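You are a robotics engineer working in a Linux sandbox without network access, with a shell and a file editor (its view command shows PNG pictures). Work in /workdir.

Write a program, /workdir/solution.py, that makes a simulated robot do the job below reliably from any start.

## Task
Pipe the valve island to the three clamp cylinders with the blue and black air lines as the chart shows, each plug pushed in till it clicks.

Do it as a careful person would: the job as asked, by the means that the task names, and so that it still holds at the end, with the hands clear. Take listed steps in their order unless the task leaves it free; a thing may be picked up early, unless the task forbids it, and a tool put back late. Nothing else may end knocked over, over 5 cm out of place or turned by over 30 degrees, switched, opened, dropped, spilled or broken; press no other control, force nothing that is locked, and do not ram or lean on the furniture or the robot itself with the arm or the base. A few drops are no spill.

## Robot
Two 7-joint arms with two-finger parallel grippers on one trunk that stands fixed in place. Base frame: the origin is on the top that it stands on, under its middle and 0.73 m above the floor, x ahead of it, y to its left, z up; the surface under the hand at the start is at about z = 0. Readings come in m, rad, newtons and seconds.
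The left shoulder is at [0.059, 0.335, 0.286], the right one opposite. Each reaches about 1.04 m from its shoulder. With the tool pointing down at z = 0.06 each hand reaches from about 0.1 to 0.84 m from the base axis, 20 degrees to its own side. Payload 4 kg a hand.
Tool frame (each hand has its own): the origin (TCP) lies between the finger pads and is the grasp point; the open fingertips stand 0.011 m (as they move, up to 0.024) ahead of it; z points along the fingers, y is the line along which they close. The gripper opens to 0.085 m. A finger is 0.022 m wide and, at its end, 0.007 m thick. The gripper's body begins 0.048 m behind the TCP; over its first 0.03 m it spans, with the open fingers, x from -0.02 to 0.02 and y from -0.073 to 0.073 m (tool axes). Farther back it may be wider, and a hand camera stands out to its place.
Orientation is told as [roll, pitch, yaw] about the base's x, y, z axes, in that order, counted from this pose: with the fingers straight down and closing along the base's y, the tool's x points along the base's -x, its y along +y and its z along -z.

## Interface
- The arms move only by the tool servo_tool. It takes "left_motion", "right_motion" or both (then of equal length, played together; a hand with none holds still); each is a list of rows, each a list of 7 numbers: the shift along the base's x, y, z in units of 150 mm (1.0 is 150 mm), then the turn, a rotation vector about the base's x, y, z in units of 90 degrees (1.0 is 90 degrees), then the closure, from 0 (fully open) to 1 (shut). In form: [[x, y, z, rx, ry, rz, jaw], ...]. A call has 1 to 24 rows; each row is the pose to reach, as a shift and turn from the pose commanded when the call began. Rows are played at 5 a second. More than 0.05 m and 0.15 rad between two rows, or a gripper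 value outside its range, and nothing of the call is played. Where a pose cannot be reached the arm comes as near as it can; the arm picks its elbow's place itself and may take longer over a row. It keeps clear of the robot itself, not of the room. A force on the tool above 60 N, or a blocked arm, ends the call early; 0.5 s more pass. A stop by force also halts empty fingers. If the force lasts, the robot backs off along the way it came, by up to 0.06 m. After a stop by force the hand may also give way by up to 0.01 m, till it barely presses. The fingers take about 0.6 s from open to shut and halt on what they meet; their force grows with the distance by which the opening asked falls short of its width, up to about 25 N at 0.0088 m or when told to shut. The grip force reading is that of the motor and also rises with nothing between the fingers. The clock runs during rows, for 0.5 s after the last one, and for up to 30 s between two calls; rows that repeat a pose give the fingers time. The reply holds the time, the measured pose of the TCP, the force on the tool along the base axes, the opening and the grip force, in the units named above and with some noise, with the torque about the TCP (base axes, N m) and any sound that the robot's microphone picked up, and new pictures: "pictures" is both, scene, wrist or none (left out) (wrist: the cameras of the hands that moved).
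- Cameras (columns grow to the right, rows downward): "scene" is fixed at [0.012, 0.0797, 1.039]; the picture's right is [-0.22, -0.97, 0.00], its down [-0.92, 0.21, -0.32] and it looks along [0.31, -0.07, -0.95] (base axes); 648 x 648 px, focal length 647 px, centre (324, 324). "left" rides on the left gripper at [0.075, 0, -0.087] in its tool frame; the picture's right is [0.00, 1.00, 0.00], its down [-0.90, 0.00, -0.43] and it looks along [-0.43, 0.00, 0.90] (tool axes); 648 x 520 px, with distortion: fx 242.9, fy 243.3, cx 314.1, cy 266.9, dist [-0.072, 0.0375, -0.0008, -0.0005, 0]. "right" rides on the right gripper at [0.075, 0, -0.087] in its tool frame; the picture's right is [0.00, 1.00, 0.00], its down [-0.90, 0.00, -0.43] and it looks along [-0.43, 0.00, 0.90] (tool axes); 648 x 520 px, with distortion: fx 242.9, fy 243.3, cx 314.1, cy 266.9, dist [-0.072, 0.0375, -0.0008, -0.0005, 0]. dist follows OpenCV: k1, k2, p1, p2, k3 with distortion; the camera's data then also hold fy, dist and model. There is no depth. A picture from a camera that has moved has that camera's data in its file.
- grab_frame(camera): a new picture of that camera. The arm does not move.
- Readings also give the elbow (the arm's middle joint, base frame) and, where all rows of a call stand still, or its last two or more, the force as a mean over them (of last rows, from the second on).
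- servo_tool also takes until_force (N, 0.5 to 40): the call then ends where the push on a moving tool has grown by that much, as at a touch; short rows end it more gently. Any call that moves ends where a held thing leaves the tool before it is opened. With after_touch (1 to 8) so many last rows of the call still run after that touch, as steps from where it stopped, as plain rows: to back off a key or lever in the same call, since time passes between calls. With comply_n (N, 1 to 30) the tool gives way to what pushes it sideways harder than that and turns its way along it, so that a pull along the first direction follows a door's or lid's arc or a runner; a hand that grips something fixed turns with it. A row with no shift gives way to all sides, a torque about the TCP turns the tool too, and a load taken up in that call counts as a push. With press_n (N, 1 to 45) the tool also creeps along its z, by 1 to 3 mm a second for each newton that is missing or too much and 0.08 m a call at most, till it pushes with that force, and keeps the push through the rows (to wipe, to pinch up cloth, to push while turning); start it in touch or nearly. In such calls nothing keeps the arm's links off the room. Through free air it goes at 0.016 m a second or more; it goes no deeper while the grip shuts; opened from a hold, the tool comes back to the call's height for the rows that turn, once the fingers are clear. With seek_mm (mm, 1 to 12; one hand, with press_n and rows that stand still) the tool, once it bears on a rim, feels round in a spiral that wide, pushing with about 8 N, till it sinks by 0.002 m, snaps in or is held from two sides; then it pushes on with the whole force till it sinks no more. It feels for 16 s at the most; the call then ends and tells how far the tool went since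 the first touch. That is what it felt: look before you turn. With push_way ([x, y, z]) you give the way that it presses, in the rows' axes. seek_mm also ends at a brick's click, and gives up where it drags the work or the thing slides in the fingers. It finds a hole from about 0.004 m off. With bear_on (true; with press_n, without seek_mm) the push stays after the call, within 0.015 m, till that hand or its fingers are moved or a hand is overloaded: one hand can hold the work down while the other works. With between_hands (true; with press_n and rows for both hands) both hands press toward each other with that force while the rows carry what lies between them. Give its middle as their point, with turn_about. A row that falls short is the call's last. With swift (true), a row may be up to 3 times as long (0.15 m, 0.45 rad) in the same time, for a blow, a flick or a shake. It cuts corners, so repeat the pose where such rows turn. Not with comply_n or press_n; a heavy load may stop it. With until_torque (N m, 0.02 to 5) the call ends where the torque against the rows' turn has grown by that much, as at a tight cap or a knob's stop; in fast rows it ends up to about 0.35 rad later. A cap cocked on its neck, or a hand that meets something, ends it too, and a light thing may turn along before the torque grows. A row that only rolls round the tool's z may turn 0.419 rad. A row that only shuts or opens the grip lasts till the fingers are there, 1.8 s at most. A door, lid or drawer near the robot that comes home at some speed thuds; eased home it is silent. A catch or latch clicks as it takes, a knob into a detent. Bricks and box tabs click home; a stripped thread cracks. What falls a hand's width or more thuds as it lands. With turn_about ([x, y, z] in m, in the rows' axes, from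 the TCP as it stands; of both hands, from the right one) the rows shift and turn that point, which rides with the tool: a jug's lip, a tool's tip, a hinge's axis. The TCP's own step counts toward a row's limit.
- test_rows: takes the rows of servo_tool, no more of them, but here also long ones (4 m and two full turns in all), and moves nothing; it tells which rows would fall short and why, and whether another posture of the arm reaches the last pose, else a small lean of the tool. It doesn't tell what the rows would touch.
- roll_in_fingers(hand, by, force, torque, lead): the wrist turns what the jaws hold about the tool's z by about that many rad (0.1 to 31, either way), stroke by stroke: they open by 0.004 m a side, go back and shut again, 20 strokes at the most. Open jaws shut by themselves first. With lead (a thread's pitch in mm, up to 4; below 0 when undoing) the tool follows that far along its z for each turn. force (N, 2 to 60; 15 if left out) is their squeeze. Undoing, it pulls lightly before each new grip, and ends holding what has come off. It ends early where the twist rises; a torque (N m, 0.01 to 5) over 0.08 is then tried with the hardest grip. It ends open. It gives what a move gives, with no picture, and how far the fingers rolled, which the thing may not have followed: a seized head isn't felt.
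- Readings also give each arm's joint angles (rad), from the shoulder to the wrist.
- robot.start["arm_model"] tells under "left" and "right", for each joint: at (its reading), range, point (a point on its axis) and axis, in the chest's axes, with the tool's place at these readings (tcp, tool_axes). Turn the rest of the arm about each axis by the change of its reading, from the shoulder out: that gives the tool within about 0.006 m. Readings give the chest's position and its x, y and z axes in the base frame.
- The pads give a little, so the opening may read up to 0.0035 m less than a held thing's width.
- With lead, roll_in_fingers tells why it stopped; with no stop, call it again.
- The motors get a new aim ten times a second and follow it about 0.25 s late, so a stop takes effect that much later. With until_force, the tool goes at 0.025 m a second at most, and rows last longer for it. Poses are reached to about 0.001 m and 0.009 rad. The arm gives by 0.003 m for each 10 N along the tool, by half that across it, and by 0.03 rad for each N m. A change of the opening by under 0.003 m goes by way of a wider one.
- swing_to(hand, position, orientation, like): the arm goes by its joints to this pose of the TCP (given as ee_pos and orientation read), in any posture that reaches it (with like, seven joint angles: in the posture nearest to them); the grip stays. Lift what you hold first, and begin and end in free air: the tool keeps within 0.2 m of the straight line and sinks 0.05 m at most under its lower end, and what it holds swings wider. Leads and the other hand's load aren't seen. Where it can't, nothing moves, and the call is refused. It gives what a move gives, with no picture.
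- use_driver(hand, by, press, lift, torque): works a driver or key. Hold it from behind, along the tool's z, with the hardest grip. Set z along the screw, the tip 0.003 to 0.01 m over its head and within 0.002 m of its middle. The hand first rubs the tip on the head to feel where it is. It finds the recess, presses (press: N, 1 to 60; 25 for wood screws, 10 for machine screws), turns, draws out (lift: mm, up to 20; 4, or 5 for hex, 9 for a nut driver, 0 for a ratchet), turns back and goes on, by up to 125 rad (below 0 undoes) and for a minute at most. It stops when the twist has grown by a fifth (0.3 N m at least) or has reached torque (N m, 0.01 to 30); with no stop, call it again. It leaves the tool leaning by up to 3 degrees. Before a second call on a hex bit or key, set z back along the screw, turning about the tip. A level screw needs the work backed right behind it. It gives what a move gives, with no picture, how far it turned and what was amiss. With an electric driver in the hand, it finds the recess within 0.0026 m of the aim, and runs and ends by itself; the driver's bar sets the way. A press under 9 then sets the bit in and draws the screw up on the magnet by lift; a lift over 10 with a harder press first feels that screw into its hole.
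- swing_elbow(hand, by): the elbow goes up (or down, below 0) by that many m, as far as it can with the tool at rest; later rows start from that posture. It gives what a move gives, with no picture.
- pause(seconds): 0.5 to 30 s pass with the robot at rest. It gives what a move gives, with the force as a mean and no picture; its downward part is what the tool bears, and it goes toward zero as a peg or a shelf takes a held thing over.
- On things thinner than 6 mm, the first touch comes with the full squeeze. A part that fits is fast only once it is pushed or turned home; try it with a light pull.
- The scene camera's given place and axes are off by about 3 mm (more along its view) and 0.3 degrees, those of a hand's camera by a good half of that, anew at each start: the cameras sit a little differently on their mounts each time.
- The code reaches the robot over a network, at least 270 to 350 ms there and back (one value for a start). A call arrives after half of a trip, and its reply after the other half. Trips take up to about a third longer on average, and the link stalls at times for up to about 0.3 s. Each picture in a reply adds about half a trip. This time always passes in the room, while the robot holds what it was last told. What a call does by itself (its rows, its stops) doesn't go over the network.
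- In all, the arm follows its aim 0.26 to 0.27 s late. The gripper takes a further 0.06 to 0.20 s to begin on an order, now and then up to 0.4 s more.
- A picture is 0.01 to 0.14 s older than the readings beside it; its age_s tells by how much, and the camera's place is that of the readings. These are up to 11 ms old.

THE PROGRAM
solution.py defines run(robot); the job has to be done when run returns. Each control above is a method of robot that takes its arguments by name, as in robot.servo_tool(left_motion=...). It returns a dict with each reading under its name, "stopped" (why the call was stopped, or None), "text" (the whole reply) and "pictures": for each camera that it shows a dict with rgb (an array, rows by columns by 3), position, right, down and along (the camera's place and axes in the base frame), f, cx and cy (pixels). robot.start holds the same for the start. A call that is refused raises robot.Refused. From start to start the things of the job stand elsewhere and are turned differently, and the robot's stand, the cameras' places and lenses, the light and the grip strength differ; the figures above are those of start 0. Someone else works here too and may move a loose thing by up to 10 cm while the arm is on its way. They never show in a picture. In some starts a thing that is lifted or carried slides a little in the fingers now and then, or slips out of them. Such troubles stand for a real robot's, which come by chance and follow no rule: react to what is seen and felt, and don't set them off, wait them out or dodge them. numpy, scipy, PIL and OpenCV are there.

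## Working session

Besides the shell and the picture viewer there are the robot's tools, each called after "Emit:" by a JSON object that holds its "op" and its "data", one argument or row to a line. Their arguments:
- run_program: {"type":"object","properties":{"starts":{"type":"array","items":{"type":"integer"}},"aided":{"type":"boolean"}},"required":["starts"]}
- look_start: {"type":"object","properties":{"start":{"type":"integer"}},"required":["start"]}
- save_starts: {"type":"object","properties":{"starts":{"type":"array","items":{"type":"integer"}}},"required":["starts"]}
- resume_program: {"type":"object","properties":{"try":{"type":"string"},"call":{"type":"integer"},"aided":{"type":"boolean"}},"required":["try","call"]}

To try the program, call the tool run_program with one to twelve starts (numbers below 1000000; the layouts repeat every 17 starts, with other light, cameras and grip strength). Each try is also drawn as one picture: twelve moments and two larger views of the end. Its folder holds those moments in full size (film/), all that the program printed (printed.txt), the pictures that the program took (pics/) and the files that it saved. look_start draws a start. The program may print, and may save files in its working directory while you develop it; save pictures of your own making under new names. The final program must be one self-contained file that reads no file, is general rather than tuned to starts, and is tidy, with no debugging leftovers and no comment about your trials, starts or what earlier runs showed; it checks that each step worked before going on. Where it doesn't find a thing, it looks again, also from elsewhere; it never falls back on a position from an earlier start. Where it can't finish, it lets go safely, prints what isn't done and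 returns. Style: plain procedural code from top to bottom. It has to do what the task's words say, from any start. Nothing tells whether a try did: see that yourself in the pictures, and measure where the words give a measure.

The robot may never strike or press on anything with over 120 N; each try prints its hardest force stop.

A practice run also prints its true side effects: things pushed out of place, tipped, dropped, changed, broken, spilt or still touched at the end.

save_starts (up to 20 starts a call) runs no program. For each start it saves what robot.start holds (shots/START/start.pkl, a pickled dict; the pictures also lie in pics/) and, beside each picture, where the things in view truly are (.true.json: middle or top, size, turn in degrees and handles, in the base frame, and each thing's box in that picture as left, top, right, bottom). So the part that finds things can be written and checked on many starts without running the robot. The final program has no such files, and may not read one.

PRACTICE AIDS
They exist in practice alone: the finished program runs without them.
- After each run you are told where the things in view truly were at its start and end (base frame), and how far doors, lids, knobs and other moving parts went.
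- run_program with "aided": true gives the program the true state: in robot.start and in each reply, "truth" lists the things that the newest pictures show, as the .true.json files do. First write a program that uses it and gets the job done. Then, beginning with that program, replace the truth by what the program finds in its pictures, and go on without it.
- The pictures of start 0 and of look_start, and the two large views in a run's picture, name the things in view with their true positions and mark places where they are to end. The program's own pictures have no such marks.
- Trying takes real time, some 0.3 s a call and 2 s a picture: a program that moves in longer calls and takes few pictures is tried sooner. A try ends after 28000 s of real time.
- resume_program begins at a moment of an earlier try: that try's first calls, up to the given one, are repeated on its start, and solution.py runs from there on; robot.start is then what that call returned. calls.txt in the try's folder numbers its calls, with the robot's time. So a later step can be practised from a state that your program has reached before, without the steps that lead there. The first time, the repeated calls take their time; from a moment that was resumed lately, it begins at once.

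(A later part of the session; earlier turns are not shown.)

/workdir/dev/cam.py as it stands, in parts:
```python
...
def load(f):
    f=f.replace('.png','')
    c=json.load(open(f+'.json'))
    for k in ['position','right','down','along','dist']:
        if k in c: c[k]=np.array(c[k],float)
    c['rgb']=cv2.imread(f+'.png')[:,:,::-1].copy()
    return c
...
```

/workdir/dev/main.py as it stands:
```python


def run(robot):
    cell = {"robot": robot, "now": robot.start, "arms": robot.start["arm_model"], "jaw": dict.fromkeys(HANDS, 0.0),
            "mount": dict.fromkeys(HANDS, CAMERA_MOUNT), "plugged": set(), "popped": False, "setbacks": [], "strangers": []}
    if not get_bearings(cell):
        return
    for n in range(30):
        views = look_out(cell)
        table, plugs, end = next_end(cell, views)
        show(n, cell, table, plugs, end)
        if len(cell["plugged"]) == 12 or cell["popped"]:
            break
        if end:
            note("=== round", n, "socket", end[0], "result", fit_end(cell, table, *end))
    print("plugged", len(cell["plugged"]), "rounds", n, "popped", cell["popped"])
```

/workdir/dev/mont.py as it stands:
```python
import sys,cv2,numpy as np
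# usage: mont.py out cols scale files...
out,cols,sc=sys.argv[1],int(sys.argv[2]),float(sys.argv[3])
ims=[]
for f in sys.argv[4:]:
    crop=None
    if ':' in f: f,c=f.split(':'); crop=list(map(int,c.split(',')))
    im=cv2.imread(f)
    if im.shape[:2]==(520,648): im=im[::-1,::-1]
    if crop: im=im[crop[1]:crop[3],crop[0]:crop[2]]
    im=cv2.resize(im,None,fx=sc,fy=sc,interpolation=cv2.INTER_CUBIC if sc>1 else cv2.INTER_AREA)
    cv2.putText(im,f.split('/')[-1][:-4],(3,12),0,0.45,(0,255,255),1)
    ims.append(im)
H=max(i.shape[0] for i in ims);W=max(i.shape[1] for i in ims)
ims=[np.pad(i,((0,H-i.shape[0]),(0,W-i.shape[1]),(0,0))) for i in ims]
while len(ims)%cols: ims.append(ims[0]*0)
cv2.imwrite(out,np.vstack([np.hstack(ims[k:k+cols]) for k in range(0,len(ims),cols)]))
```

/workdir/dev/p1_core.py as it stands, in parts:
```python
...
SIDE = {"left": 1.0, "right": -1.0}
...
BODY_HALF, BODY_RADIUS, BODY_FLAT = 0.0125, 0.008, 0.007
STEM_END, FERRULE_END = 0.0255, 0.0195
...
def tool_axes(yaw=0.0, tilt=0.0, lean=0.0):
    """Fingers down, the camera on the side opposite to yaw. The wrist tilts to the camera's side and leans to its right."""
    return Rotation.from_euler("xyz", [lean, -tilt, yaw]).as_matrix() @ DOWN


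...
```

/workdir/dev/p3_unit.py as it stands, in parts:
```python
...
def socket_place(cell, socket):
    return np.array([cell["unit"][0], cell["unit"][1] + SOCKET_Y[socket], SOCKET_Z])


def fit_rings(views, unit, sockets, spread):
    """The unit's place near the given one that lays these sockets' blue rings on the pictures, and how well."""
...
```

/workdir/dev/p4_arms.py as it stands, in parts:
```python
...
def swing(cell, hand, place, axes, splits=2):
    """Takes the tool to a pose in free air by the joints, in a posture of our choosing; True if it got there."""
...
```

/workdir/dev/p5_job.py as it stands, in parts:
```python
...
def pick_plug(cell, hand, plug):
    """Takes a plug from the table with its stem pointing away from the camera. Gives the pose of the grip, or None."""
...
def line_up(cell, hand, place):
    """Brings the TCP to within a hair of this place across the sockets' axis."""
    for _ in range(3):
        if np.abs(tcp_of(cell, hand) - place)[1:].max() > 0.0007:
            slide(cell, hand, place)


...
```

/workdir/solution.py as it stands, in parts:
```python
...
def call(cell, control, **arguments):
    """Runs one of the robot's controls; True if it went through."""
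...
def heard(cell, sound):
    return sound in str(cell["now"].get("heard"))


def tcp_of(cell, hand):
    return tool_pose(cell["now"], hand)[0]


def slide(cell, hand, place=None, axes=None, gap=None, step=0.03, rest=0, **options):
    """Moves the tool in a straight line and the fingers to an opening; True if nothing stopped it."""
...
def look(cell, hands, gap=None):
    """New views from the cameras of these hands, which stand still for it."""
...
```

View /workdir/v/a.png

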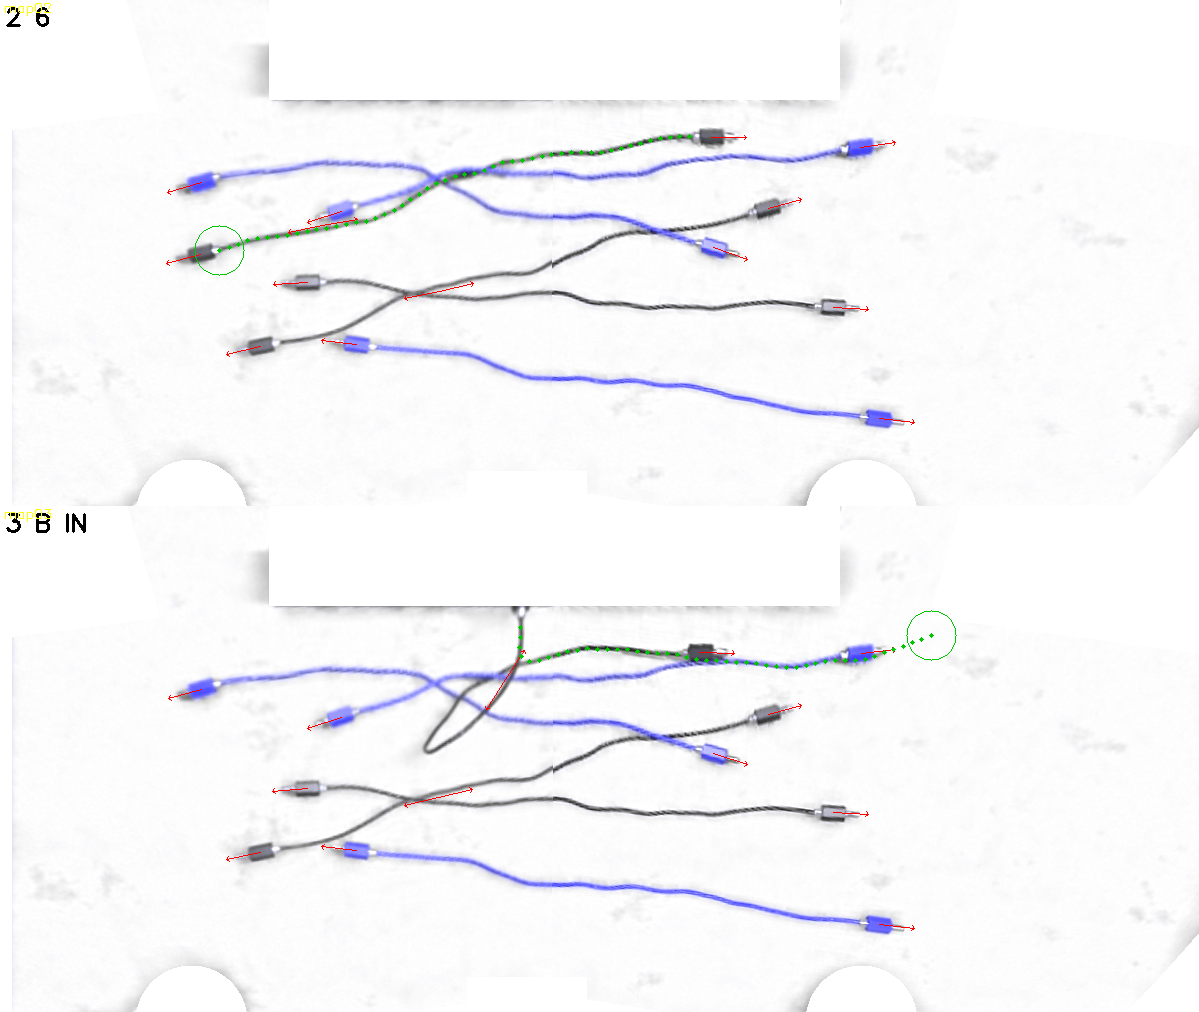

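View /workdir/v/b.png

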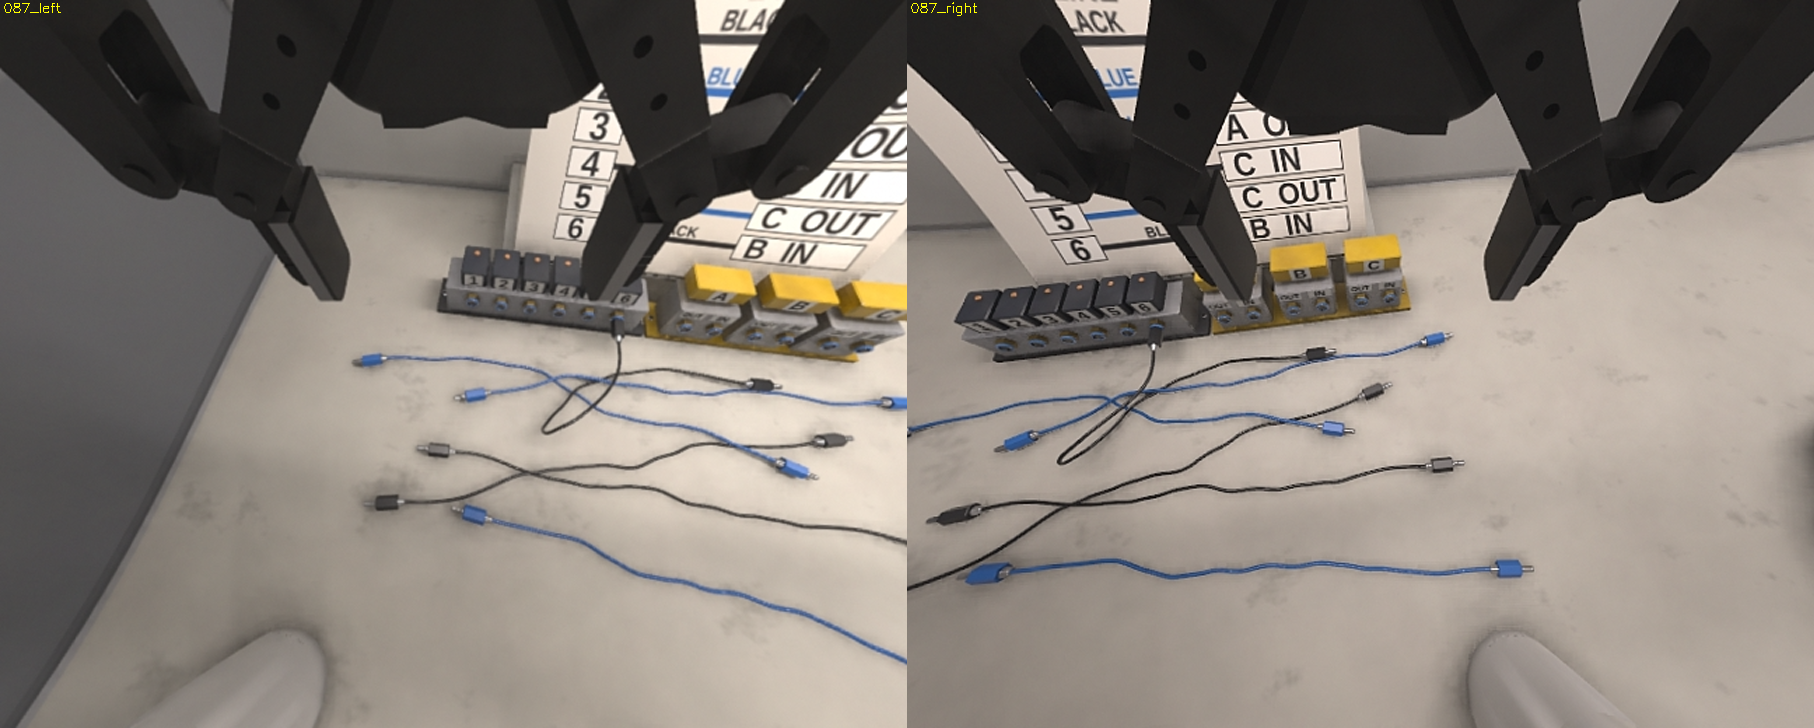

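```bash
cd /workdir; cat dev/build.sh; cat > dev/build.sh <<'EOF'
#!/bin/bash
# usage: build.sh main.py [cell.pkl]
cd /workdir
cat dev/p[1-8]_*.py $1 dev/debug.py > solution.py
if [ -n "$2" ]; then python3 - "$2" >> solution.py <<'PY'
import sys,pickle
print("_CELL = _pk.loads(%r)" % open(sys.argv[1],'rb').read())
PY
fi
python3 -m py_compile solution.py && wc -l solution.py
EOF
chmod +x dev/build.sh
cat > dev/x4.py <<'EOF'


def run(robot):
    cell = dict(_CELL, robot=robot, now=robot.start)
    hand = "right"
    cell["jaw"][hand] = 1.0
    slide(cell, hand, tcp_of(cell, hand) + (0.011, 0, 0), step=0.004, rest=3)
    look(cell, [hand])
    for n in range(16):
        call(cell, "servo_tool", right_motion=[[0.0012 / 0.15, 0, 0, 0, 0, 0, 1.0]] * 5, pictures="none")
        print(n, cell["now"]["right_ee_pos"], cell["now"]["right_ft_force"], cell["now"]["right_torque"], cell["now"].get("heard"))
        if heard(cell, "snap") or cell["now"]["right_ft_force"][0] < -30:
            break
    print(cell["now"]["text"])
    look(cell, [hand])
    slide(cell, hand, gap=0.026)
    slide(cell, hand, tcp_of(cell, hand) + (0, 0, 0.03))
    look(cell, [hand])
EOF
dev/build.sh dev/x4.py runs/011_start0/cell00.pkl
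```

```text
#!/bin/bash
# usage: build.sh main.py
cd /workdir; cat dev/p[1-8]_*.py "$1" dev/debug.py > solution.py; python3 -m py_compile solution.py
890 solution.py
```

Emit:
{"op": "resume_program", "data": {
  "try": "011_start0",
  "call": 19
}}

```text
start 0: the program ran to its end; ended at 75 s after 22 calls; force stops 0; side effects: none; picture: runs/012_start0/film.png
truly, at the start (base frame, m): blue air line middle [0.194, -0.091, 0.003]; blue air plug middle [0.232, 0.176, 0.007], turned -8.0 degrees; blue air plug middle [0.155, -0.358, 0.007], turned 172.0 degrees; black air line middle [0.389, 0.07, 0.003]; black air plug middle [0.321, 0.33, 0.007], turned 12.0 degrees; black air plug middle [0.438, -0.193, 0.007], turned -180.0 degrees; black air line middle [0.278, -0.044, 0.003]; black air plug middle [0.293, 0.226, 0.007], turned 2.0 degrees; black air plug middle [0.267, -0.313, 0.007], turned 177.0 degrees; blue air line middle [0.384, 0.067, 0.003]; blue air plug middle [0.392, 0.33, 0.007], turned 16.0 degrees; blue air plug middle [0.326, -0.194, 0.007], turned 164.0 degrees; black air line middle [0.303, 0.013, 0.003]; black air plug middle [0.229, 0.272, 0.007], turned 11.0 degrees; black air plug middle [0.369, -0.248, 0.007], turned -164.0 degrees; blue air line middle [0.403, -0.074, 0.004]
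truly, at the end (base frame, m): blue air line middle [0.194, -0.091, 0.003]; blue air plug middle [0.232, 0.176, 0.007], turned -8.0 degrees; blue air plug middle [0.155, -0.358, 0.007], turned 172.0 degrees; black air line middle [0.389, 0.07, 0.003]; black air plug middle [0.321, 0.33, 0.007], turned 12.0 degrees; black air plug middle [0.438, -0.193, 0.007], turned -180.0 degrees; black air line middle [0.278, -0.044, 0.003]; black air plug middle [0.293, 0.226, 0.007], turned 2.0 degrees; black air plug middle [0.267, -0.313, 0.007], turned 177.0 degrees; blue air line middle [0.384, 0.067, 0.003]; blue air plug middle [0.392, 0.33, 0.007], turned 16.0 degrees; blue air plug middle [0.326, -0.195, 0.007], turned 164.0 degrees; black air line middle [0.304, 0.013, 0.003]; black air plug middle [0.228, 0.272, 0.007], turned 12.0 degrees; black air plug middle [0.369, -0.248, 0.007], turned -164.0 degrees; blue air line middle [0.379, -0.064, 0.013]
0 [0.4513, -0.2421, 0.06] [0.2, 0.3, -0.5] [0.0, 0.01, -0.01] None
1 [0.4525, -0.2423, 0.06] [0.2, -0.4, 0.1] [0.01, -0.02, 0.02] None
2 [0.4533, -0.2422, 0.06] [-1.3, -1.6, 0.0] [-0.03, 0.04, -0.05] None
3 [0.4542, -0.2426, 0.0604] [-0.2, -0.9, 0.3] [-0.04, 0.0, -0.01] None
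4 [0.4546, -0.2425, 0.0605] [-1.1, -1.6, 1.2] [-0.03, 0.03, -0.02] None
5 [0.4556, -0.2425, 0.0604] [-3.3, -1.2, 2.0] [-0.04, 0.03, -0.03] None
6 [0.4567, -0.2424, 0.0604] [-4.2, -2.0, 1.9] [-0.03, 0.04, -0.02] None
7 [0.4589, -0.2425, 0.0603] [-4.7, -2.1, 1.1] [-0.05, 0.03, -0.04] None
8 [0.4592, -0.2426, 0.0603] [-4.6, -1.7, 1.2] [0.0, 0.04, -0.03] None
9 [0.4596, -0.2426, 0.0605] [-5.3, -2.0, 1.9] [-0.04, 0.04, -0.05] None
10 [0.4597, -0.2426, 0.0605] [-5.6, -1.2, 1.1] [-0.03, 0.07, -0.05] None
11 [0.4604, -0.2424, 0.0604] [-7.8, -1.4, 4.1] [0.03, 0.04, -0.04] None
12 [0.4609, -0.2424, 0.0604] [-8.6, 0.7, 4.5] [-0.03, 0.07, -0.02] None
13 [0.4614, -0.2426, 0.0605] [-10.6, -1.8, 5.8] [-0.02, 0.05, -0.06] None
14 [0.4616, -0.2425, 0.0605] [-11.2, -2.5, 5.4] [-0.03, 0.11, -0.06] None
15 [0.464, -0.2424, 0.0603] [-9.2, -1.1, 5.3] [-0.03, 0.09, -0.06] None
clock: 69.6
left_ee_pos: [0.3071, 0.1883, 0.32]
left_orientation: [-0.003, -0.002, 0.134]
left_ft_force: [-0.2, 0.5, -0.7]
left_mean force: [0.01, -0.03, 0.18]
left_torque: [-0.01, 0.01, 0.03]
left_finger_gap: 0.0852
left_gripper_force: 0.0
left_joint angles: [-0.19, -0.042, -0.665, 1.85, -0.028, 1.323, 2.539]
left_elbow: [0.0418, 0.3331, 0.7065]
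right_ee_pos: [0.464, -0.2424, 0.0603]
right_orientation: [-0.002, 0.009, 0.003]
right_ft_force: [-9.2, -1.1, 5.3]
right_mean force: [-9.82, -1.25, 5.3]
right_torque: [-0.03, 0.09, -0.06]
right_finger_gap: 0.0159
right_gripper_force: 24.0
right_joint angles: [-0.038, 0.648, -0.358, 1.93, 0.363, 0.637, 2.595]
right_elbow: [0.3123, -0.3446, 0.6221]
right joints allow a turn about the tool's z of: [6.283, -1.222]
chest position: [-0.0001, -0.0001, 0.2858]
chest axes: [[1.0, 0.0, 0.0001], [0.0, 1.0, 0.0], [-0.0001, 0.0, 1.0]]
```

```bash
cd /workdir; P=runs/012_start0/pics; ls $P; python3 dev/mont.py v/a.png 3 2 $(for f in $P/*_right.png; do echo $f:170,90,480,330; done); cat runs/012_start0/log.txt | cut -c1-200 | tail -8
```

```text
028_right.json
028_right.png
050_right.json
050_right.png
054_right.json
054_right.png
  #15 64s (2.1) servo   r p[0.4609, -0.2424, 0.0604] o[0, 1, 0] F[-8.6, 0.7, 4.5] g0.0159 e-0.35  
  #16 66s (2.2) servo   r p[0.4614, -0.2426, 0.0605] o[0, 1, 0] F[-10.6, -1.8, 5.8] g0.0159 e-0.35  
  #17 68s (2.5) servo   r p[0.4616, -0.2425, 0.0605] o[0, 1, 0] F[-11.2, -2.5, 5.4] g0.0159 e-0.34  
  #18 70s (2.6) servo   r p[0.464, -0.2424, 0.0603] o[0, 1, 0] F[-9.2, -1.1, 5.3] g0.0159 e-0.34  
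  #19 71s (2.2) servo pic2  r p[0.464, -0.2424, 0.0603] o[0, 1, 0] F[-8.7, -1.8, 5.0] g0.0159 e-0.34  
  #20 73s (2.0) servo   r p[0.464, -0.2424, 0.0603] o[0, 1, 0] F[0.0, 0.2, -0.7] g0.0257 e-0.35  
  #21 74s (1.4) servo   r p[0.4693, -0.2425, 0.0908] o[0, 0, 0] F[-1.1, 0.3, 0.4] g0.0257 e-0.35  
  #22 75s (1.7) servo pic3  r p[0.4691, -0.2426, 0.0905] o[0, 0, 0] F[-0.2, -0.6, -0.2] g0.0257 e-0.35  
```

View /workdir/v/a.png

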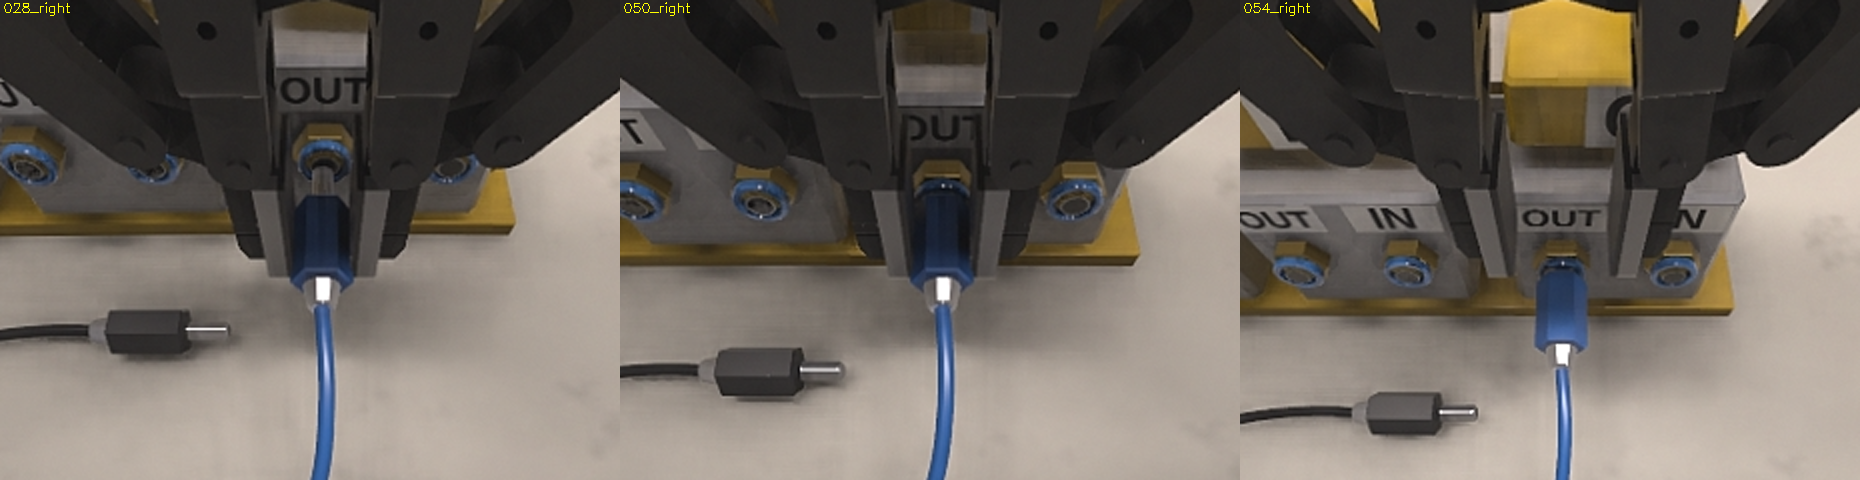

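```bash
cd /workdir; cat > dev/x4.py <<'EOF'


def run(robot):
    cell = dict(_CELL, robot=robot, now=robot.start)
    hand = "right"
    cell["jaw"][hand] = 1.0
    def tell(n):
        print(n, cell["now"]["right_ee_pos"], cell["now"].get("right_mean force"), cell["now"].get("heard"))
    def truth():
        look(cell, [hand])
        for t in cell["now"]["truth"]:
            if "plug" in str(t.get("name", t)) and abs(t["middle"][2] - 0.042) < 0.01: print(t)
    slide(cell, hand, tcp_of(cell, hand) + (0.025, 0, 0), step=0.002, rest=3); tell("a")
    truth()
    for n in range(10):
        call(cell, "servo_tool", right_motion=[[0.0015 / 0.15, 0, 0, 0, 0, 0, 1.0]] * 5, pictures="none")
        tell(n)
        if heard(cell, "snap") or cell["now"]["right_ft_force"][0] < -24:
            break
    truth()
    for n in range(14):
        call(cell, "servo_tool", right_motion=[[-0.0015 / 0.15, 0, 0, 0, 0, 0, 1.0]] * 5, pictures="none")
        tell(n)
EOF
dev/build.sh dev/x4.py runs/011_start0/cell00.pkl
```

```text
895 solution.py
```

Emit:
{"op": "resume_program", "data": {
  "try": "011_start0",
  "call": 19,
  "aided": true
}}

```text
start 0: the program crashed; ended at 42 s after 2 calls; force stops 0; side effects: al blue line b is still touched; picture: runs/013_start0/film.png
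truly, at the start (base frame, m): blue air line middle [0.194, -0.091, 0.003]; blue air plug middle [0.232, 0.176, 0.007], turned -8.0 degrees; blue air plug middle [0.155, -0.358, 0.007], turned 172.0 degrees; black air line middle [0.389, 0.07, 0.003]; black air plug middle [0.321, 0.33, 0.007], turned 12.0 degrees; black air plug middle [0.438, -0.193, 0.007], turned -180.0 degrees; black air line middle [0.278, -0.044, 0.003]; black air plug middle [0.293, 0.226, 0.007], turned 2.0 degrees; black air plug middle [0.267, -0.313, 0.007], turned 177.0 degrees; blue air line middle [0.384, 0.067, 0.003]; blue air plug middle [0.392, 0.33, 0.007], turned 16.0 degrees; blue air plug middle [0.326, -0.194, 0.007], turned 164.0 degrees; black air line middle [0.303, 0.013, 0.003]; black air plug middle [0.229, 0.272, 0.007], turned 11.0 degrees; black air plug middle [0.369, -0.248, 0.007], turned -164.0 degrees; blue air line middle [0.403, -0.074, 0.004]
truly, at the end (base frame, m): blue air line middle [0.194, -0.091, 0.003]; blue air plug middle [0.232, 0.176, 0.007], turned -8.0 degrees; blue air plug middle [0.155, -0.358, 0.007], turned 172.0 degrees; black air line middle [0.389, 0.07, 0.003]; black air plug middle [0.321, 0.33, 0.007], turned 12.0 degrees; black air plug middle [0.438, -0.193, 0.007], turned -180.0 degrees; black air line middle [0.278, -0.044, 0.003]; black air plug middle [0.293, 0.226, 0.007], turned 2.0 degrees; black air plug middle [0.267, -0.313, 0.007], turned 177.0 degrees; blue air line middle [0.384, 0.067, 0.003]; blue air plug middle [0.392, 0.33, 0.007], turned 16.0 degrees; blue air plug middle [0.326, -0.195, 0.007], turned 164.0 degrees; black air line middle [0.303, 0.013, 0.003]; black air plug middle [0.229, 0.272, 0.007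], turned 12.0 degrees; black air plug middle [0.369, -0.248, 0.007], turned -164.0 degrees; blue air line middle [0.381, -0.064, 0.013]
a [0.4602, -0.2424, 0.0605] [-7.15, 0.12, 2.34] None
Traceback (most recent call last):
  File "solution.py", line 894, in run
    _run(_Robot(robot))
    ~~~~^^^^^^^^^^^^^^^
  File "solution.py", line 840, in run
    truth()
    ~~~~~^^
  File "solution.py", line 838, in truth
    if "plug" in str(t.get("name", t)) and abs(t["middle"][2] - 0.042) < 0.01: print(t)
                                               ~^^^^^^^^^^
KeyError: 'middle'
```

```bash
cd /workdir; python3 -c "
import json
d=json.load(open('shots/0/pics/'+[f for f in __import__('os').listdir('shots/0/pics') if 'right' in f and 'true' in f][0]))
print(type(d)); print(json.dumps(d)[:900])"
```

```text
<class 'dict'>
{"time_s": 0.0, "things": [{"name": "blue air line", "centre": [0.194, -0.091, 0.003], "corners": [[0.229, 0.152, 0.007], [0.158, -0.333, 0.007], [0.158, -0.333, 0.007], [0.229, 0.152, 0.007]], "top_z": 0.007, "box": [169, -76, 569, 34]}, {"name": "blue air plug", "centre": [0.232, 0.176, 0.007], "size": [0.016, 0.014, 0.038], "yaw": -8.0, "tilt": 90, "foot_top_z": [0.0, 0.014], "box": [546, 8, 597, 39]}, {"name": "blue air plug", "centre": [0.155, -0.358, 0.007], "size": [0.016, 0.014, 0.038], "yaw": 172.0, "tilt": 90, "foot_top_z": [0.0, 0.014]}, {"name": "black air line", "centre": [0.389, 0.07, 0.003], "corners": [[0.327, 0.306, 0.007], [0.327, 0.306, 0.007], [0.438, -0.168, 0.007], [0.438, -0.168, 0.007]], "top_z": 0.007, "box": [292, 116, 640, 206]}, {"name": "black air plug", "centre": [0.321, 0.33, 0.007], "size": [0.016, 0.014, 0.038], "yaw": 12.0, "tilt": 90, "foot_top_z": [0.0
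```

```bash
cd /workdir; sed -i 's/t\["middle"\]/t["centre"]/' dev/x4.py; dev/build.sh dev/x4.py runs/011_start0/cell00.pkl
```

```text
895 solution.py
```

Emit:
{"op": "resume_program", "data": {
  "try": "011_start0",
  "call": 19,
  "aided": true
}}

```text
start 0: the program ran to its end; ended at 86 s after 26 calls; force stops 0; side effects: al blue line b is still touched; picture: runs/014_start0/film.png
truly, at the start (base frame, m): blue air line middle [0.194, -0.091, 0.003]; blue air plug middle [0.232, 0.176, 0.007], turned -8.0 degrees; blue air plug middle [0.155, -0.358, 0.007], turned 172.0 degrees; black air line middle [0.389, 0.07, 0.003]; black air plug middle [0.321, 0.33, 0.007], turned 12.0 degrees; black air plug middle [0.438, -0.193, 0.007], turned -180.0 degrees; black air line middle [0.278, -0.044, 0.003]; black air plug middle [0.293, 0.226, 0.007], turned 2.0 degrees; black air plug middle [0.267, -0.313, 0.007], turned 177.0 degrees; blue air line middle [0.384, 0.067, 0.003]; blue air plug middle [0.392, 0.33, 0.007], turned 16.0 degrees; blue air plug middle [0.326, -0.194, 0.007], turned 164.0 degrees; black air line middle [0.303, 0.013, 0.003]; black air plug middle [0.229, 0.272, 0.007], turned 11.0 degrees; black air plug middle [0.369, -0.248, 0.007], turned -164.0 degrees; blue air line middle [0.403, -0.074, 0.004]
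truly, at the end (base frame, m): blue air line middle [0.194, -0.091, 0.003]; blue air plug middle [0.232, 0.176, 0.007], turned -8.0 degrees; blue air plug middle [0.155, -0.358, 0.007], turned 172.0 degrees; black air line middle [0.389, 0.07, 0.003]; black air plug middle [0.321, 0.33, 0.007], turned 12.0 degrees; black air plug middle [0.438, -0.193, 0.007], turned -180.0 degrees; black air line middle [0.278, -0.044, 0.003]; black air plug middle [0.293, 0.226, 0.007], turned 2.0 degrees; black air plug middle [0.267, -0.313, 0.007], turned 177.0 degrees; blue air line middle [0.384, 0.067, 0.003]; blue air plug middle [0.392, 0.33, 0.007], turned 16.0 degrees; blue air plug middle [0.326, -0.195, 0.007], turned 164.0 degrees; black air line middle [0.303, 0.013, 0.003]; black air plug middle [0.229, 0.272, 0.007], turned 12.0 degrees; black air plug middle [0.369, -0.248, 0.007], turned -164.0 degrees; blue air line middle [0.381, -0.064, 0.013]
a [0.4602, -0.2424, 0.0605] [-7.15, 0.12, 2.34] None
0 [0.4607, -0.2424, 0.0605] [-8.31, 0.6, 2.97] None
1 [0.4612, -0.2424, 0.0604] [-9.81, -0.38, 3.98] None
2 [0.4617, -0.2424, 0.0604] [-11.38, 0.02, 4.22] None
3 [0.4641, -0.2425, 0.0603] [-9.99, 0.2, 4.05] None
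4 [0.4642, -0.2425, 0.0604] [-12.65, -0.34, 4.55] None
5 [0.4642, -0.2425, 0.0604] [-16.72, -1.32, 6.0] None
6 [0.4643, -0.2425, 0.0604] [-18.5, -0.87, 6.82] None
7 [0.4643, -0.2425, 0.0604] [-21.43, -0.36, 8.3] None
8 [0.4643, -0.2425, 0.0604] [-22.92, -0.14, 8.62] None
0 [0.4643, -0.2425, 0.0604] [-21.31, -0.38, 7.96] None
1 [0.4642, -0.2425, 0.0604] [-18.27, 0.14, 8.6] None
2 [0.4642, -0.2425, 0.0604] [-16.44, -0.16, 8.11] None
3 [0.4642, -0.2425, 0.0603] [-12.99, -0.79, 6.51] None
4 [0.4641, -0.2425, 0.0603] [-11.37, -1.12, 5.79] None
5 [0.4641, -0.2425, 0.0602] [-7.01, -0.31, 2.54] None
6 [0.464, -0.2425, 0.0601] [-5.94, -1.14, 3.77] None
7 [0.464, -0.2425, 0.0601] [-2.24, -1.6, 0.68] None
8 [0.464, -0.2424, 0.06] [-0.53, -2.52, 0.11] None
9 [0.4639, -0.2425, 0.06] [1.96, -1.47, -0.58] None
10 [0.4639, -0.2425, 0.0599] [3.71, -1.53, -1.13] None
11 [0.4638, -0.2425, 0.0599] [7.1, -0.98, -2.77] None
12 [0.4631, -0.2425, 0.0598] [9.08, -1.67, -3.39] None
13 [0.4625, -0.2423, 0.0599] [9.11, -1.74, -3.33] None
```

```bash
cd /workdir; ls runs | tr '\n' ' '; grep -rl "snap" runs/*/printed.txt runs/*/log.txt 2>/dev/null; for f in $(grep -rl "snap" runs/*/printed.txt runs/*/log.txt 2>/dev/null); do echo == $f; grep -n -B1 "snap\|pop" $f | cut -c1-260 | head -12; done
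```

```text
002_start0 003_start0 004_start0 005_start0 006_start0 006_start1 006_start2 006_start3 006_start4 006_start5 006_start6 006_start7 006_start8 007_start0 008_start10 008_start11 008_start12 008_start13 008_start14 008_start15 008_start16 008_start4 008_start8 008_start9 009_start14 009_start3 010_start14 010_start3 011_start0 012_start0 013_start0 014_start0 runs/004_start0/printed.txt
runs/005_start0/printed.txt
runs/011_start0/log.txt
== runs/004_start0/printed.txt
15-rel [0.0015, 0, 0] {} clock 49.5 None [0.4584, 0.1676, 0.0623] [0.007, 0.008, 0.0] F [-12.2, 3.1, 3.0] T [0.09, 0.18, 0.1] gap 0.016 25.2 {'left_mean force': [-12.03, 3.74, 3.17], 'right_mean force': [-0.15, -0.03, -0.05]}
16:rel [0.0015, 0, 0] {} clock 50.9 None [0.4612, 0.1678, 0.0621] [0.007, 0.005, 0.002] F [-10.1, 4.2, 2.6] T [0.08, 0.13, 0.07] gap 0.016 24.7 {'left_mean force': [-9.19, 3.55, 2.39], 'right_mean force': [0.02, 0.09, -0.31], 'heard': 'snap'}
17:   TEXT ['heard: snap']
== runs/005_start0/printed.txt
15-dict_keys(['stopped', 'text', 'taken', 'truth', 'pictures'])
16:rel [0.03, 0, 0] {'until_force': 18} clock 128.2 stopped in row 14 (left hand): the force on the tool changed by as much as was asked; the commanded pose now lies on the row's line, as far along as the tool got [0.4623, 0.1679, 0.0619] [0.007, 0.007, 0.0] F
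17:   TEXT ['heard: snap', "stopped in row 14 (left hand): the force on the tool changed by as much as was asked; the commanded pose now lies on the row's line, as far along as the tool got"]
--
22-rel [-0.003, 0, 0] {} clock 134.1 None [0.4542, 0.1677, 0.0616] [0.007, -0.005, 0.003] F [4.0, 0.4, -0.4] T [0.02, -0.04, 0.0] gap 0.016 24.6 {'left_mean force': [3.88, 0.66, -0.44], 'right_mean force': [-0.2, 0.15, -0.05]}
23:rel [-0.003, 0, 0] {} clock 135.6 None [0.4499, 0.1676, 0.0615] [0.005, -0.002, 0.0] F [0.4, -0.2, 0.1] T [0.0, 0.01, 0.02] gap 0.016 25.1 {'left_mean force': [-0.23, 0.23, 0.19], 'right_mean force': [-0.08, -0.15, -0.24], 'heard': 'pop'}
24:   TEXT ['heard: pop']
== runs/011_start0/log.txt
80-  #62 159s (1.2) servo   l p[0.4401, 0.0193, 0.0623] o[0, 0, 0] F[0.4, 0.1, -0.7] g0.0162 e0.18  
81:  #63 163s (5.1) servo  {'until_force': 18} l p[0.4644, 0.02, 0.0615] o[0, 1, 0] F[-16.6, 1.9, 4.7] g0.0162 e0.18  {'heard': 'snap'}
--
344-  #265 759s (10.2) swing   l p[0.4102, -0.0121, 0.0602] o[-7, -10, 119] F[5.9, 14.2, -2.0] g0.0028 e0.14 STOP stopped (left hand): the arm was blocked; the commanded pose is now the measured one {'stops so far': 1, 'stopped (left hand)': 'the arm was block
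345:  #266 761s (6.7) swing   l p[0.3795, -0.0974, 0.0644] o[-1, -1, 117] F[-0.7, 0.8, -4.1] g0.0028 e0.13  {'heard': 'pop', 'stops so far': 1}
```

```bash
cd /workdir; cat > dev/x4.py <<'EOF'


def run(robot):
    cell = dict(_CELL, robot=robot, now=robot.start)
    hand = "right"
    cell["jaw"][hand] = 1.0
    hang = 0.0183
    swing(cell, "left", np.array([0.3, 0.4, 0.36]), tool_axes(0.5))
    def tell(n):
        print(n, np.round((tcp_of(cell, hand) - socket_place(cell, socket)) * 1000, 1), cell["now"].get("right_ft_force"), cell["now"].get("heard"), (cell["now"]["stopped"] or "")[:20])
    for socket in ["C OUT", "C OUT", "C IN", "B IN", "B OUT", "A IN", "6", "6", "C OUT"]:
        before = socket_place(cell, socket) + (-STEM_END - 0.01, 0, hang)
        swing(cell, hand, before, tool_axes())
        unit, fit = fit_rings(look(cell, [hand]), cell["unit"], [socket], 0.005)
        print(socket, "ring", np.round((unit - cell["unit"]) * 1000, 1), round(fit, 2))
        before[1] += unit[1] - cell["unit"][1]
        line_up(cell, hand, before)
        slide(cell, hand, tcp_of(cell, hand) + (0.04, 0, 0), step=0.002, until_force=18); tell("  in")
        slide(cell, hand, tcp_of(cell, hand) + (-0.004, 0, 0), step=0.002, rest=3); tell("  tug")
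        slide(cell, hand, before, step=0.004); tell("  out")
EOF
dev/build.sh dev/x4.py runs/011_start0/cell00.pkl
```

```text
892 solution.py
```

Emit:
{"op": "resume_program", "data": {
  "try": "011_start0",
  "call": 19
}}

```text
start 0: the program ran to its end; ended at 160 s after 58 calls; force stops 0; side effects: al blue line b is still touched; picture: runs/015_start0/film.png
truly, at the start (base frame, m): blue air line middle [0.194, -0.091, 0.003]; blue air plug middle [0.232, 0.176, 0.007], turned -8.0 degrees; blue air plug middle [0.155, -0.358, 0.007], turned 172.0 degrees; black air line middle [0.389, 0.07, 0.003]; black air plug middle [0.321, 0.33, 0.007], turned 12.0 degrees; black air plug middle [0.438, -0.193, 0.007], turned -180.0 degrees; black air line middle [0.278, -0.044, 0.003]; black air plug middle [0.293, 0.226, 0.007], turned 2.0 degrees; black air plug middle [0.267, -0.313, 0.007], turned 177.0 degrees; blue air line middle [0.384, 0.067, 0.003]; blue air plug middle [0.392, 0.33, 0.007], turned 16.0 degrees; blue air plug middle [0.326, -0.194, 0.007], turned 164.0 degrees; black air line middle [0.303, 0.013, 0.003]; black air plug middle [0.229, 0.272, 0.007], turned 11.0 degrees; black air plug middle [0.369, -0.248, 0.007], turned -164.0 degrees; blue air line middle [0.403, -0.074, 0.004]
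truly, at the end (base frame, m): blue air line middle [0.194, -0.091, 0.003]; blue air plug middle [0.232, 0.176, 0.007], turned -8.0 degrees; blue air plug middle [0.155, -0.358, 0.007], turned 172.0 degrees; black air line middle [0.389, 0.07, 0.003]; black air plug middle [0.321, 0.33, 0.007], turned 12.0 degrees; black air plug middle [0.438, -0.193, 0.007], turned -180.0 degrees; black air line middle [0.278, -0.044, 0.003]; black air plug middle [0.293, 0.226, 0.007], turned 2.0 degrees; black air plug middle [0.267, -0.313, 0.007], turned 177.0 degrees; blue air line middle [0.374, 0.07, 0.003]; blue air plug middle [0.392, 0.33, 0.007], turned 16.0 degrees; blue air plug middle [0.313, -0.189, 0.007], turned 179.0 degrees; black air line middle [0.302, 0.013, 0.003]; black air plug middle [0.228, 0.272, 0.007], turned 12.0 degrees; black air plug middle [0.369, -0.248, 0.007], turned -165.0 degrees; blue air line middle [0.371, -0.064, 0.011]
C OUT ring [ 1.1 -2. ] 0.64
  in [-11.2  -1.8  18.4] [-0.8, 0.1, 0.3] None stopped in row 19 (r
  tug [-11.5  -1.9  18.1] [4.3, -1.7, -2.6] None 
  out [-38.6  -2.6  18.6] [1.1, -0.5, 0.3] None 
C OUT ring [ 1.2 -2. ] 0.63
  in [-11.1  -1.9  18.4] [-0.5, -0.3, -0.2] None stopped in row 19 (r
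  tug [-11.4  -2.   18.2] [5.2, 0.4, -4.7] None 
  out [-39.1  -2.   19.4] [-0.9, -0.1, -0.8] None 
C IN ring [ 1.3 -1.9] 0.66
  in [-11.1  -2.   18.6] [-1.5, -0.7, -0.7] None stopped in row 19 (r
  tug [-11.4  -2.   18.3] [6.2, -0.1, -2.7] None 
  out [-37.6  -1.6  18.9] [0.7, 0.5, -0.1] None 
B IN ring [ 1.1 -1. ] 0.63
  in [-11.   -1.1  18.3] [-1.5, 0.4, -0.3] None stopped in row 18 (r
  tug [-11.3  -1.3  18. ] [7.0, 1.3, -5.2] None 
  out [-38.5   0.2  19.2] [-0.2, 0.2, 0.1] None 
B OUT ring [ 1.  -1.1] 0.67
  in [-11.2  -0.9  18.4] [-0.5, -0.2, -0.4] None stopped in row 19 (r
  tug [-11.6  -1.   18.1] [6.4, 0.3, -3.0] None 
  out [-39.8  -0.9  19.6] [-0.3, 0.0, 0.7] None 
A IN ring [ 1.  -0.2] 0.6
  in [-11.3  -0.   18.3] [-1.2, 0.3, -0.2] None stopped in row 19 (r
  tug [-11.6  -0.2  18. ] [7.3, 1.9, -3.3] None 
  out [-38.8   0.6  18.9] [-0.5, 0.7, 0.5] None 
6 ring [ 1.2 -1.5] 0.62
  in [-11.2  -0.9  18.2] [0.1, -0.2, -0.6] None stopped in row 19 (r
  tug [-11.4  -0.8  18.1] [5.6, 0.5, -1.5] None 
  out [-40.5  -2.4  18.4] [-0.1, 0.0, -1.2] None 
6 ring [ 1.3 -1.1] 0.63
  in [-11.1  -1.2  18.5] [-0.1, -0.9, 1.0] None stopped in row 19 (r
  tug [-11.4  -1.   18.2] [5.0, 1.6, -2.6] None 
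  out [-39.1  -1.8  17.9] [0.7, 0.3, 0.2] None 
C OUT ring [ 1.3 -1.7] 0.63
  in [-11.1  -1.9  18.2] [-1.3, -0.5, 0.1] None stopped in row 19 (r
  tug [-11.3  -2.1  18. ] [6.4, -0.3, -3.7] None 
  out [-39.   -0.6  18.9] [-0.4, -0.5, -0.9] None
```

```bash
cd /workdir; cat > dev/x4.py <<'EOF'


def run(robot):
    cell = dict(_CELL, robot=robot, now=robot.start)
    cell["jaw"]["right"] = 1.0
    hang = 0.0183
    def tell(n):
        print(hand, n, np.round((tcp_of(cell, hand) - socket_place(cell, socket)) * 1000, 1), cell["now"].get(hand + "_ft_force"), cell["now"][hand + "_finger_gap"], cell["now"].get("heard"), (cell["now"]["stopped"] or "")[:20])
    def push():
        before = socket_place(cell, socket) + (-STEM_END - 0.01, -0.001, hang)
        swing(cell, hand, before, tool_axes())
        line_up(cell, hand, before)
        slide(cell, hand, tcp_of(cell, hand) + (0.04, 0, 0), step=0.002, until_force=18); tell("  in")
    def pull():
        slide(cell, hand, tcp_of(cell, hand) + (-0.028, 0, 0), step=0.004); tell("  out")
    def take():
        place = socket_place(cell, socket) + (-0.0112, -0.001, hang)
        swing(cell, hand, place + (-0.02, 0, 0.08), tool_axes())
        slide(cell, hand, place, gap=0.026, step=0.02); line_up(cell, hand, place)
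        slide(cell, hand, gap=0); tell(" took")
    def leave():
        slide(cell, hand, gap=0.026); slide(cell, hand, tcp_of(cell, hand) + (-0.02, 0, 0.08))
        swing(cell, hand, np.array([0.3, 0.02 + 0.33 * SIDE[hand], 0.3]), tool_axes(0.5 * SIDE[hand]))
    swing(cell, "left", np.array([0.3, 0.4, 0.36]), tool_axes(0.5))
    hand, socket = "right", "6"
    push(); leave()
    hand = "left"
    take(); pull(); push(); pull(); push(); leave()
    plug = {"colour": "black", "place": np.array([0.321, 0.326]), "yaw": np.radians(100)}
    grip = pick_plug(cell, hand, plug)
    hang, socket = grip[0][2] - BODY_FLAT, "A OUT"
    push(); pull(); push(); leave()
    hand = "right"
    take(); pull(); push(); pull(); push(); leave()
EOF
dev/build.sh dev/x4.py runs/011_start0/cell00.pkl
```

```text
906 solution.py
```

Emit:
{"op": "resume_program", "data": {
  "try": "011_start0",
  "call": 19
}}

```text
start 0: the program ran to its end; ended at 155 s after 52 calls; force stops 0; side effects: none; picture: runs/016_start0/film.png
truly, at the start (base frame, m): blue air line middle [0.194, -0.091, 0.003]; blue air plug middle [0.232, 0.176, 0.007], turned -8.0 degrees; blue air plug middle [0.155, -0.358, 0.007], turned 172.0 degrees; black air line middle [0.389, 0.07, 0.003]; black air plug middle [0.321, 0.33, 0.007], turned 12.0 degrees; black air plug middle [0.438, -0.193, 0.007], turned -180.0 degrees; black air line middle [0.278, -0.044, 0.003]; black air plug middle [0.293, 0.226, 0.007], turned 2.0 degrees; black air plug middle [0.267, -0.313, 0.007], turned 177.0 degrees; blue air line middle [0.384, 0.067, 0.003]; blue air plug middle [0.392, 0.33, 0.007], turned 16.0 degrees; blue air plug middle [0.326, -0.194, 0.007], turned 164.0 degrees; black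 air line middle [0.303, 0.013, 0.003]; black air plug middle [0.229, 0.272, 0.007], turned 11.0 degrees; black air plug middle [0.369, -0.248, 0.007], turned -164.0 degrees; blue air line middle [0.403, -0.074, 0.004]
truly, at the end (base frame, m): blue air line middle [0.194, -0.091, 0.003]; blue air plug middle [0.232, 0.176, 0.007], turned -8.0 degrees; blue air plug middle [0.155, -0.358, 0.007], turned 172.0 degrees; black air line middle [0.398, -0.036, 0.021]; black air plug middle [0.47, -0.067, 0.042], turned -90.0 degrees; black air plug middle [0.422, -0.189, 0.007], turned -17.0 degrees; black air line middle [0.278, -0.044, 0.003]; black air plug middle [0.293, 0.226, 0.007], turned 2.0 degrees; black air plug middle [0.267, -0.313, 0.007], turned 177.0 degrees; blue air line middle [0.384, 0.067, 0.003]; blue air plug middle [0.392, 0.33, 0.007], turned 16.0 degrees; blue air plug middle [0.326, -0.195, 0.007], turned 164.0 degrees; black air line middle [0.301, 0.013, 0.003]; black air plug middle [0.228, 0.272, 0.007], turned 12.0 degrees; black air plug middle [0.369, -0.248, 0.007], turned -165.0 degrees; blue air line middle [0.369, 0.007, 0.019]
right   in [-11.3  -1.   18.5] [-1.4, -0.8, -0.1] 0.0159 None stopped in row 19 (r
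left  took [-11.9  -1.1  18.7] [0.0, -0.7, 0.7] 0.016 None 
left   out [-38.9  -0.4  18. ] [-0.2, -0.4, -0.7] 0.016 None 
left   in [-11.3  -1.   18.8] [-0.7, -0.4, -0.4] 0.016 snap stopped in row 19 (l
left   out [-38.8  -1.   18.1] [-0.2, -0.2, -0.3] 0.016 pop 
left   in [-11.4  -1.   18.5] [-1.0, 0.1, 0.0] 0.016 snap stopped in row 19 (l
left   in [-11.2  -0.3  18.5] [-1.0, 0.2, -0.4] 0.0159 snap stopped in row 19 (l
left   out [-38.9  -1.3  19. ] [0.3, -1.1, -0.2] 0.0159 pop 
left   in [-11.2  -0.1  18.6] [-1.6, 0.8, 0.3] 0.0159 snap stopped in row 19 (l
right  took [-12.2  -0.   18.6] [0.4, 2.5, -0.6] 0.016 None 
right   out [-40.   -0.4  19.1] [0.5, -0.2, 0.1] 0.016 pop 
right   in [-12.   -0.4  18.6] [0.6, 1.4, -0.5] 0.016 snap stopped in row 19 (r
right   out [-39.5  -1.2  19.3] [0.3, 0.6, 0.0] 0.016 pop 
right   in [-12.    0.1  18.4] [-1.5, -0.7, 0.2] 0.016 snap stopped in row 19 (r
```

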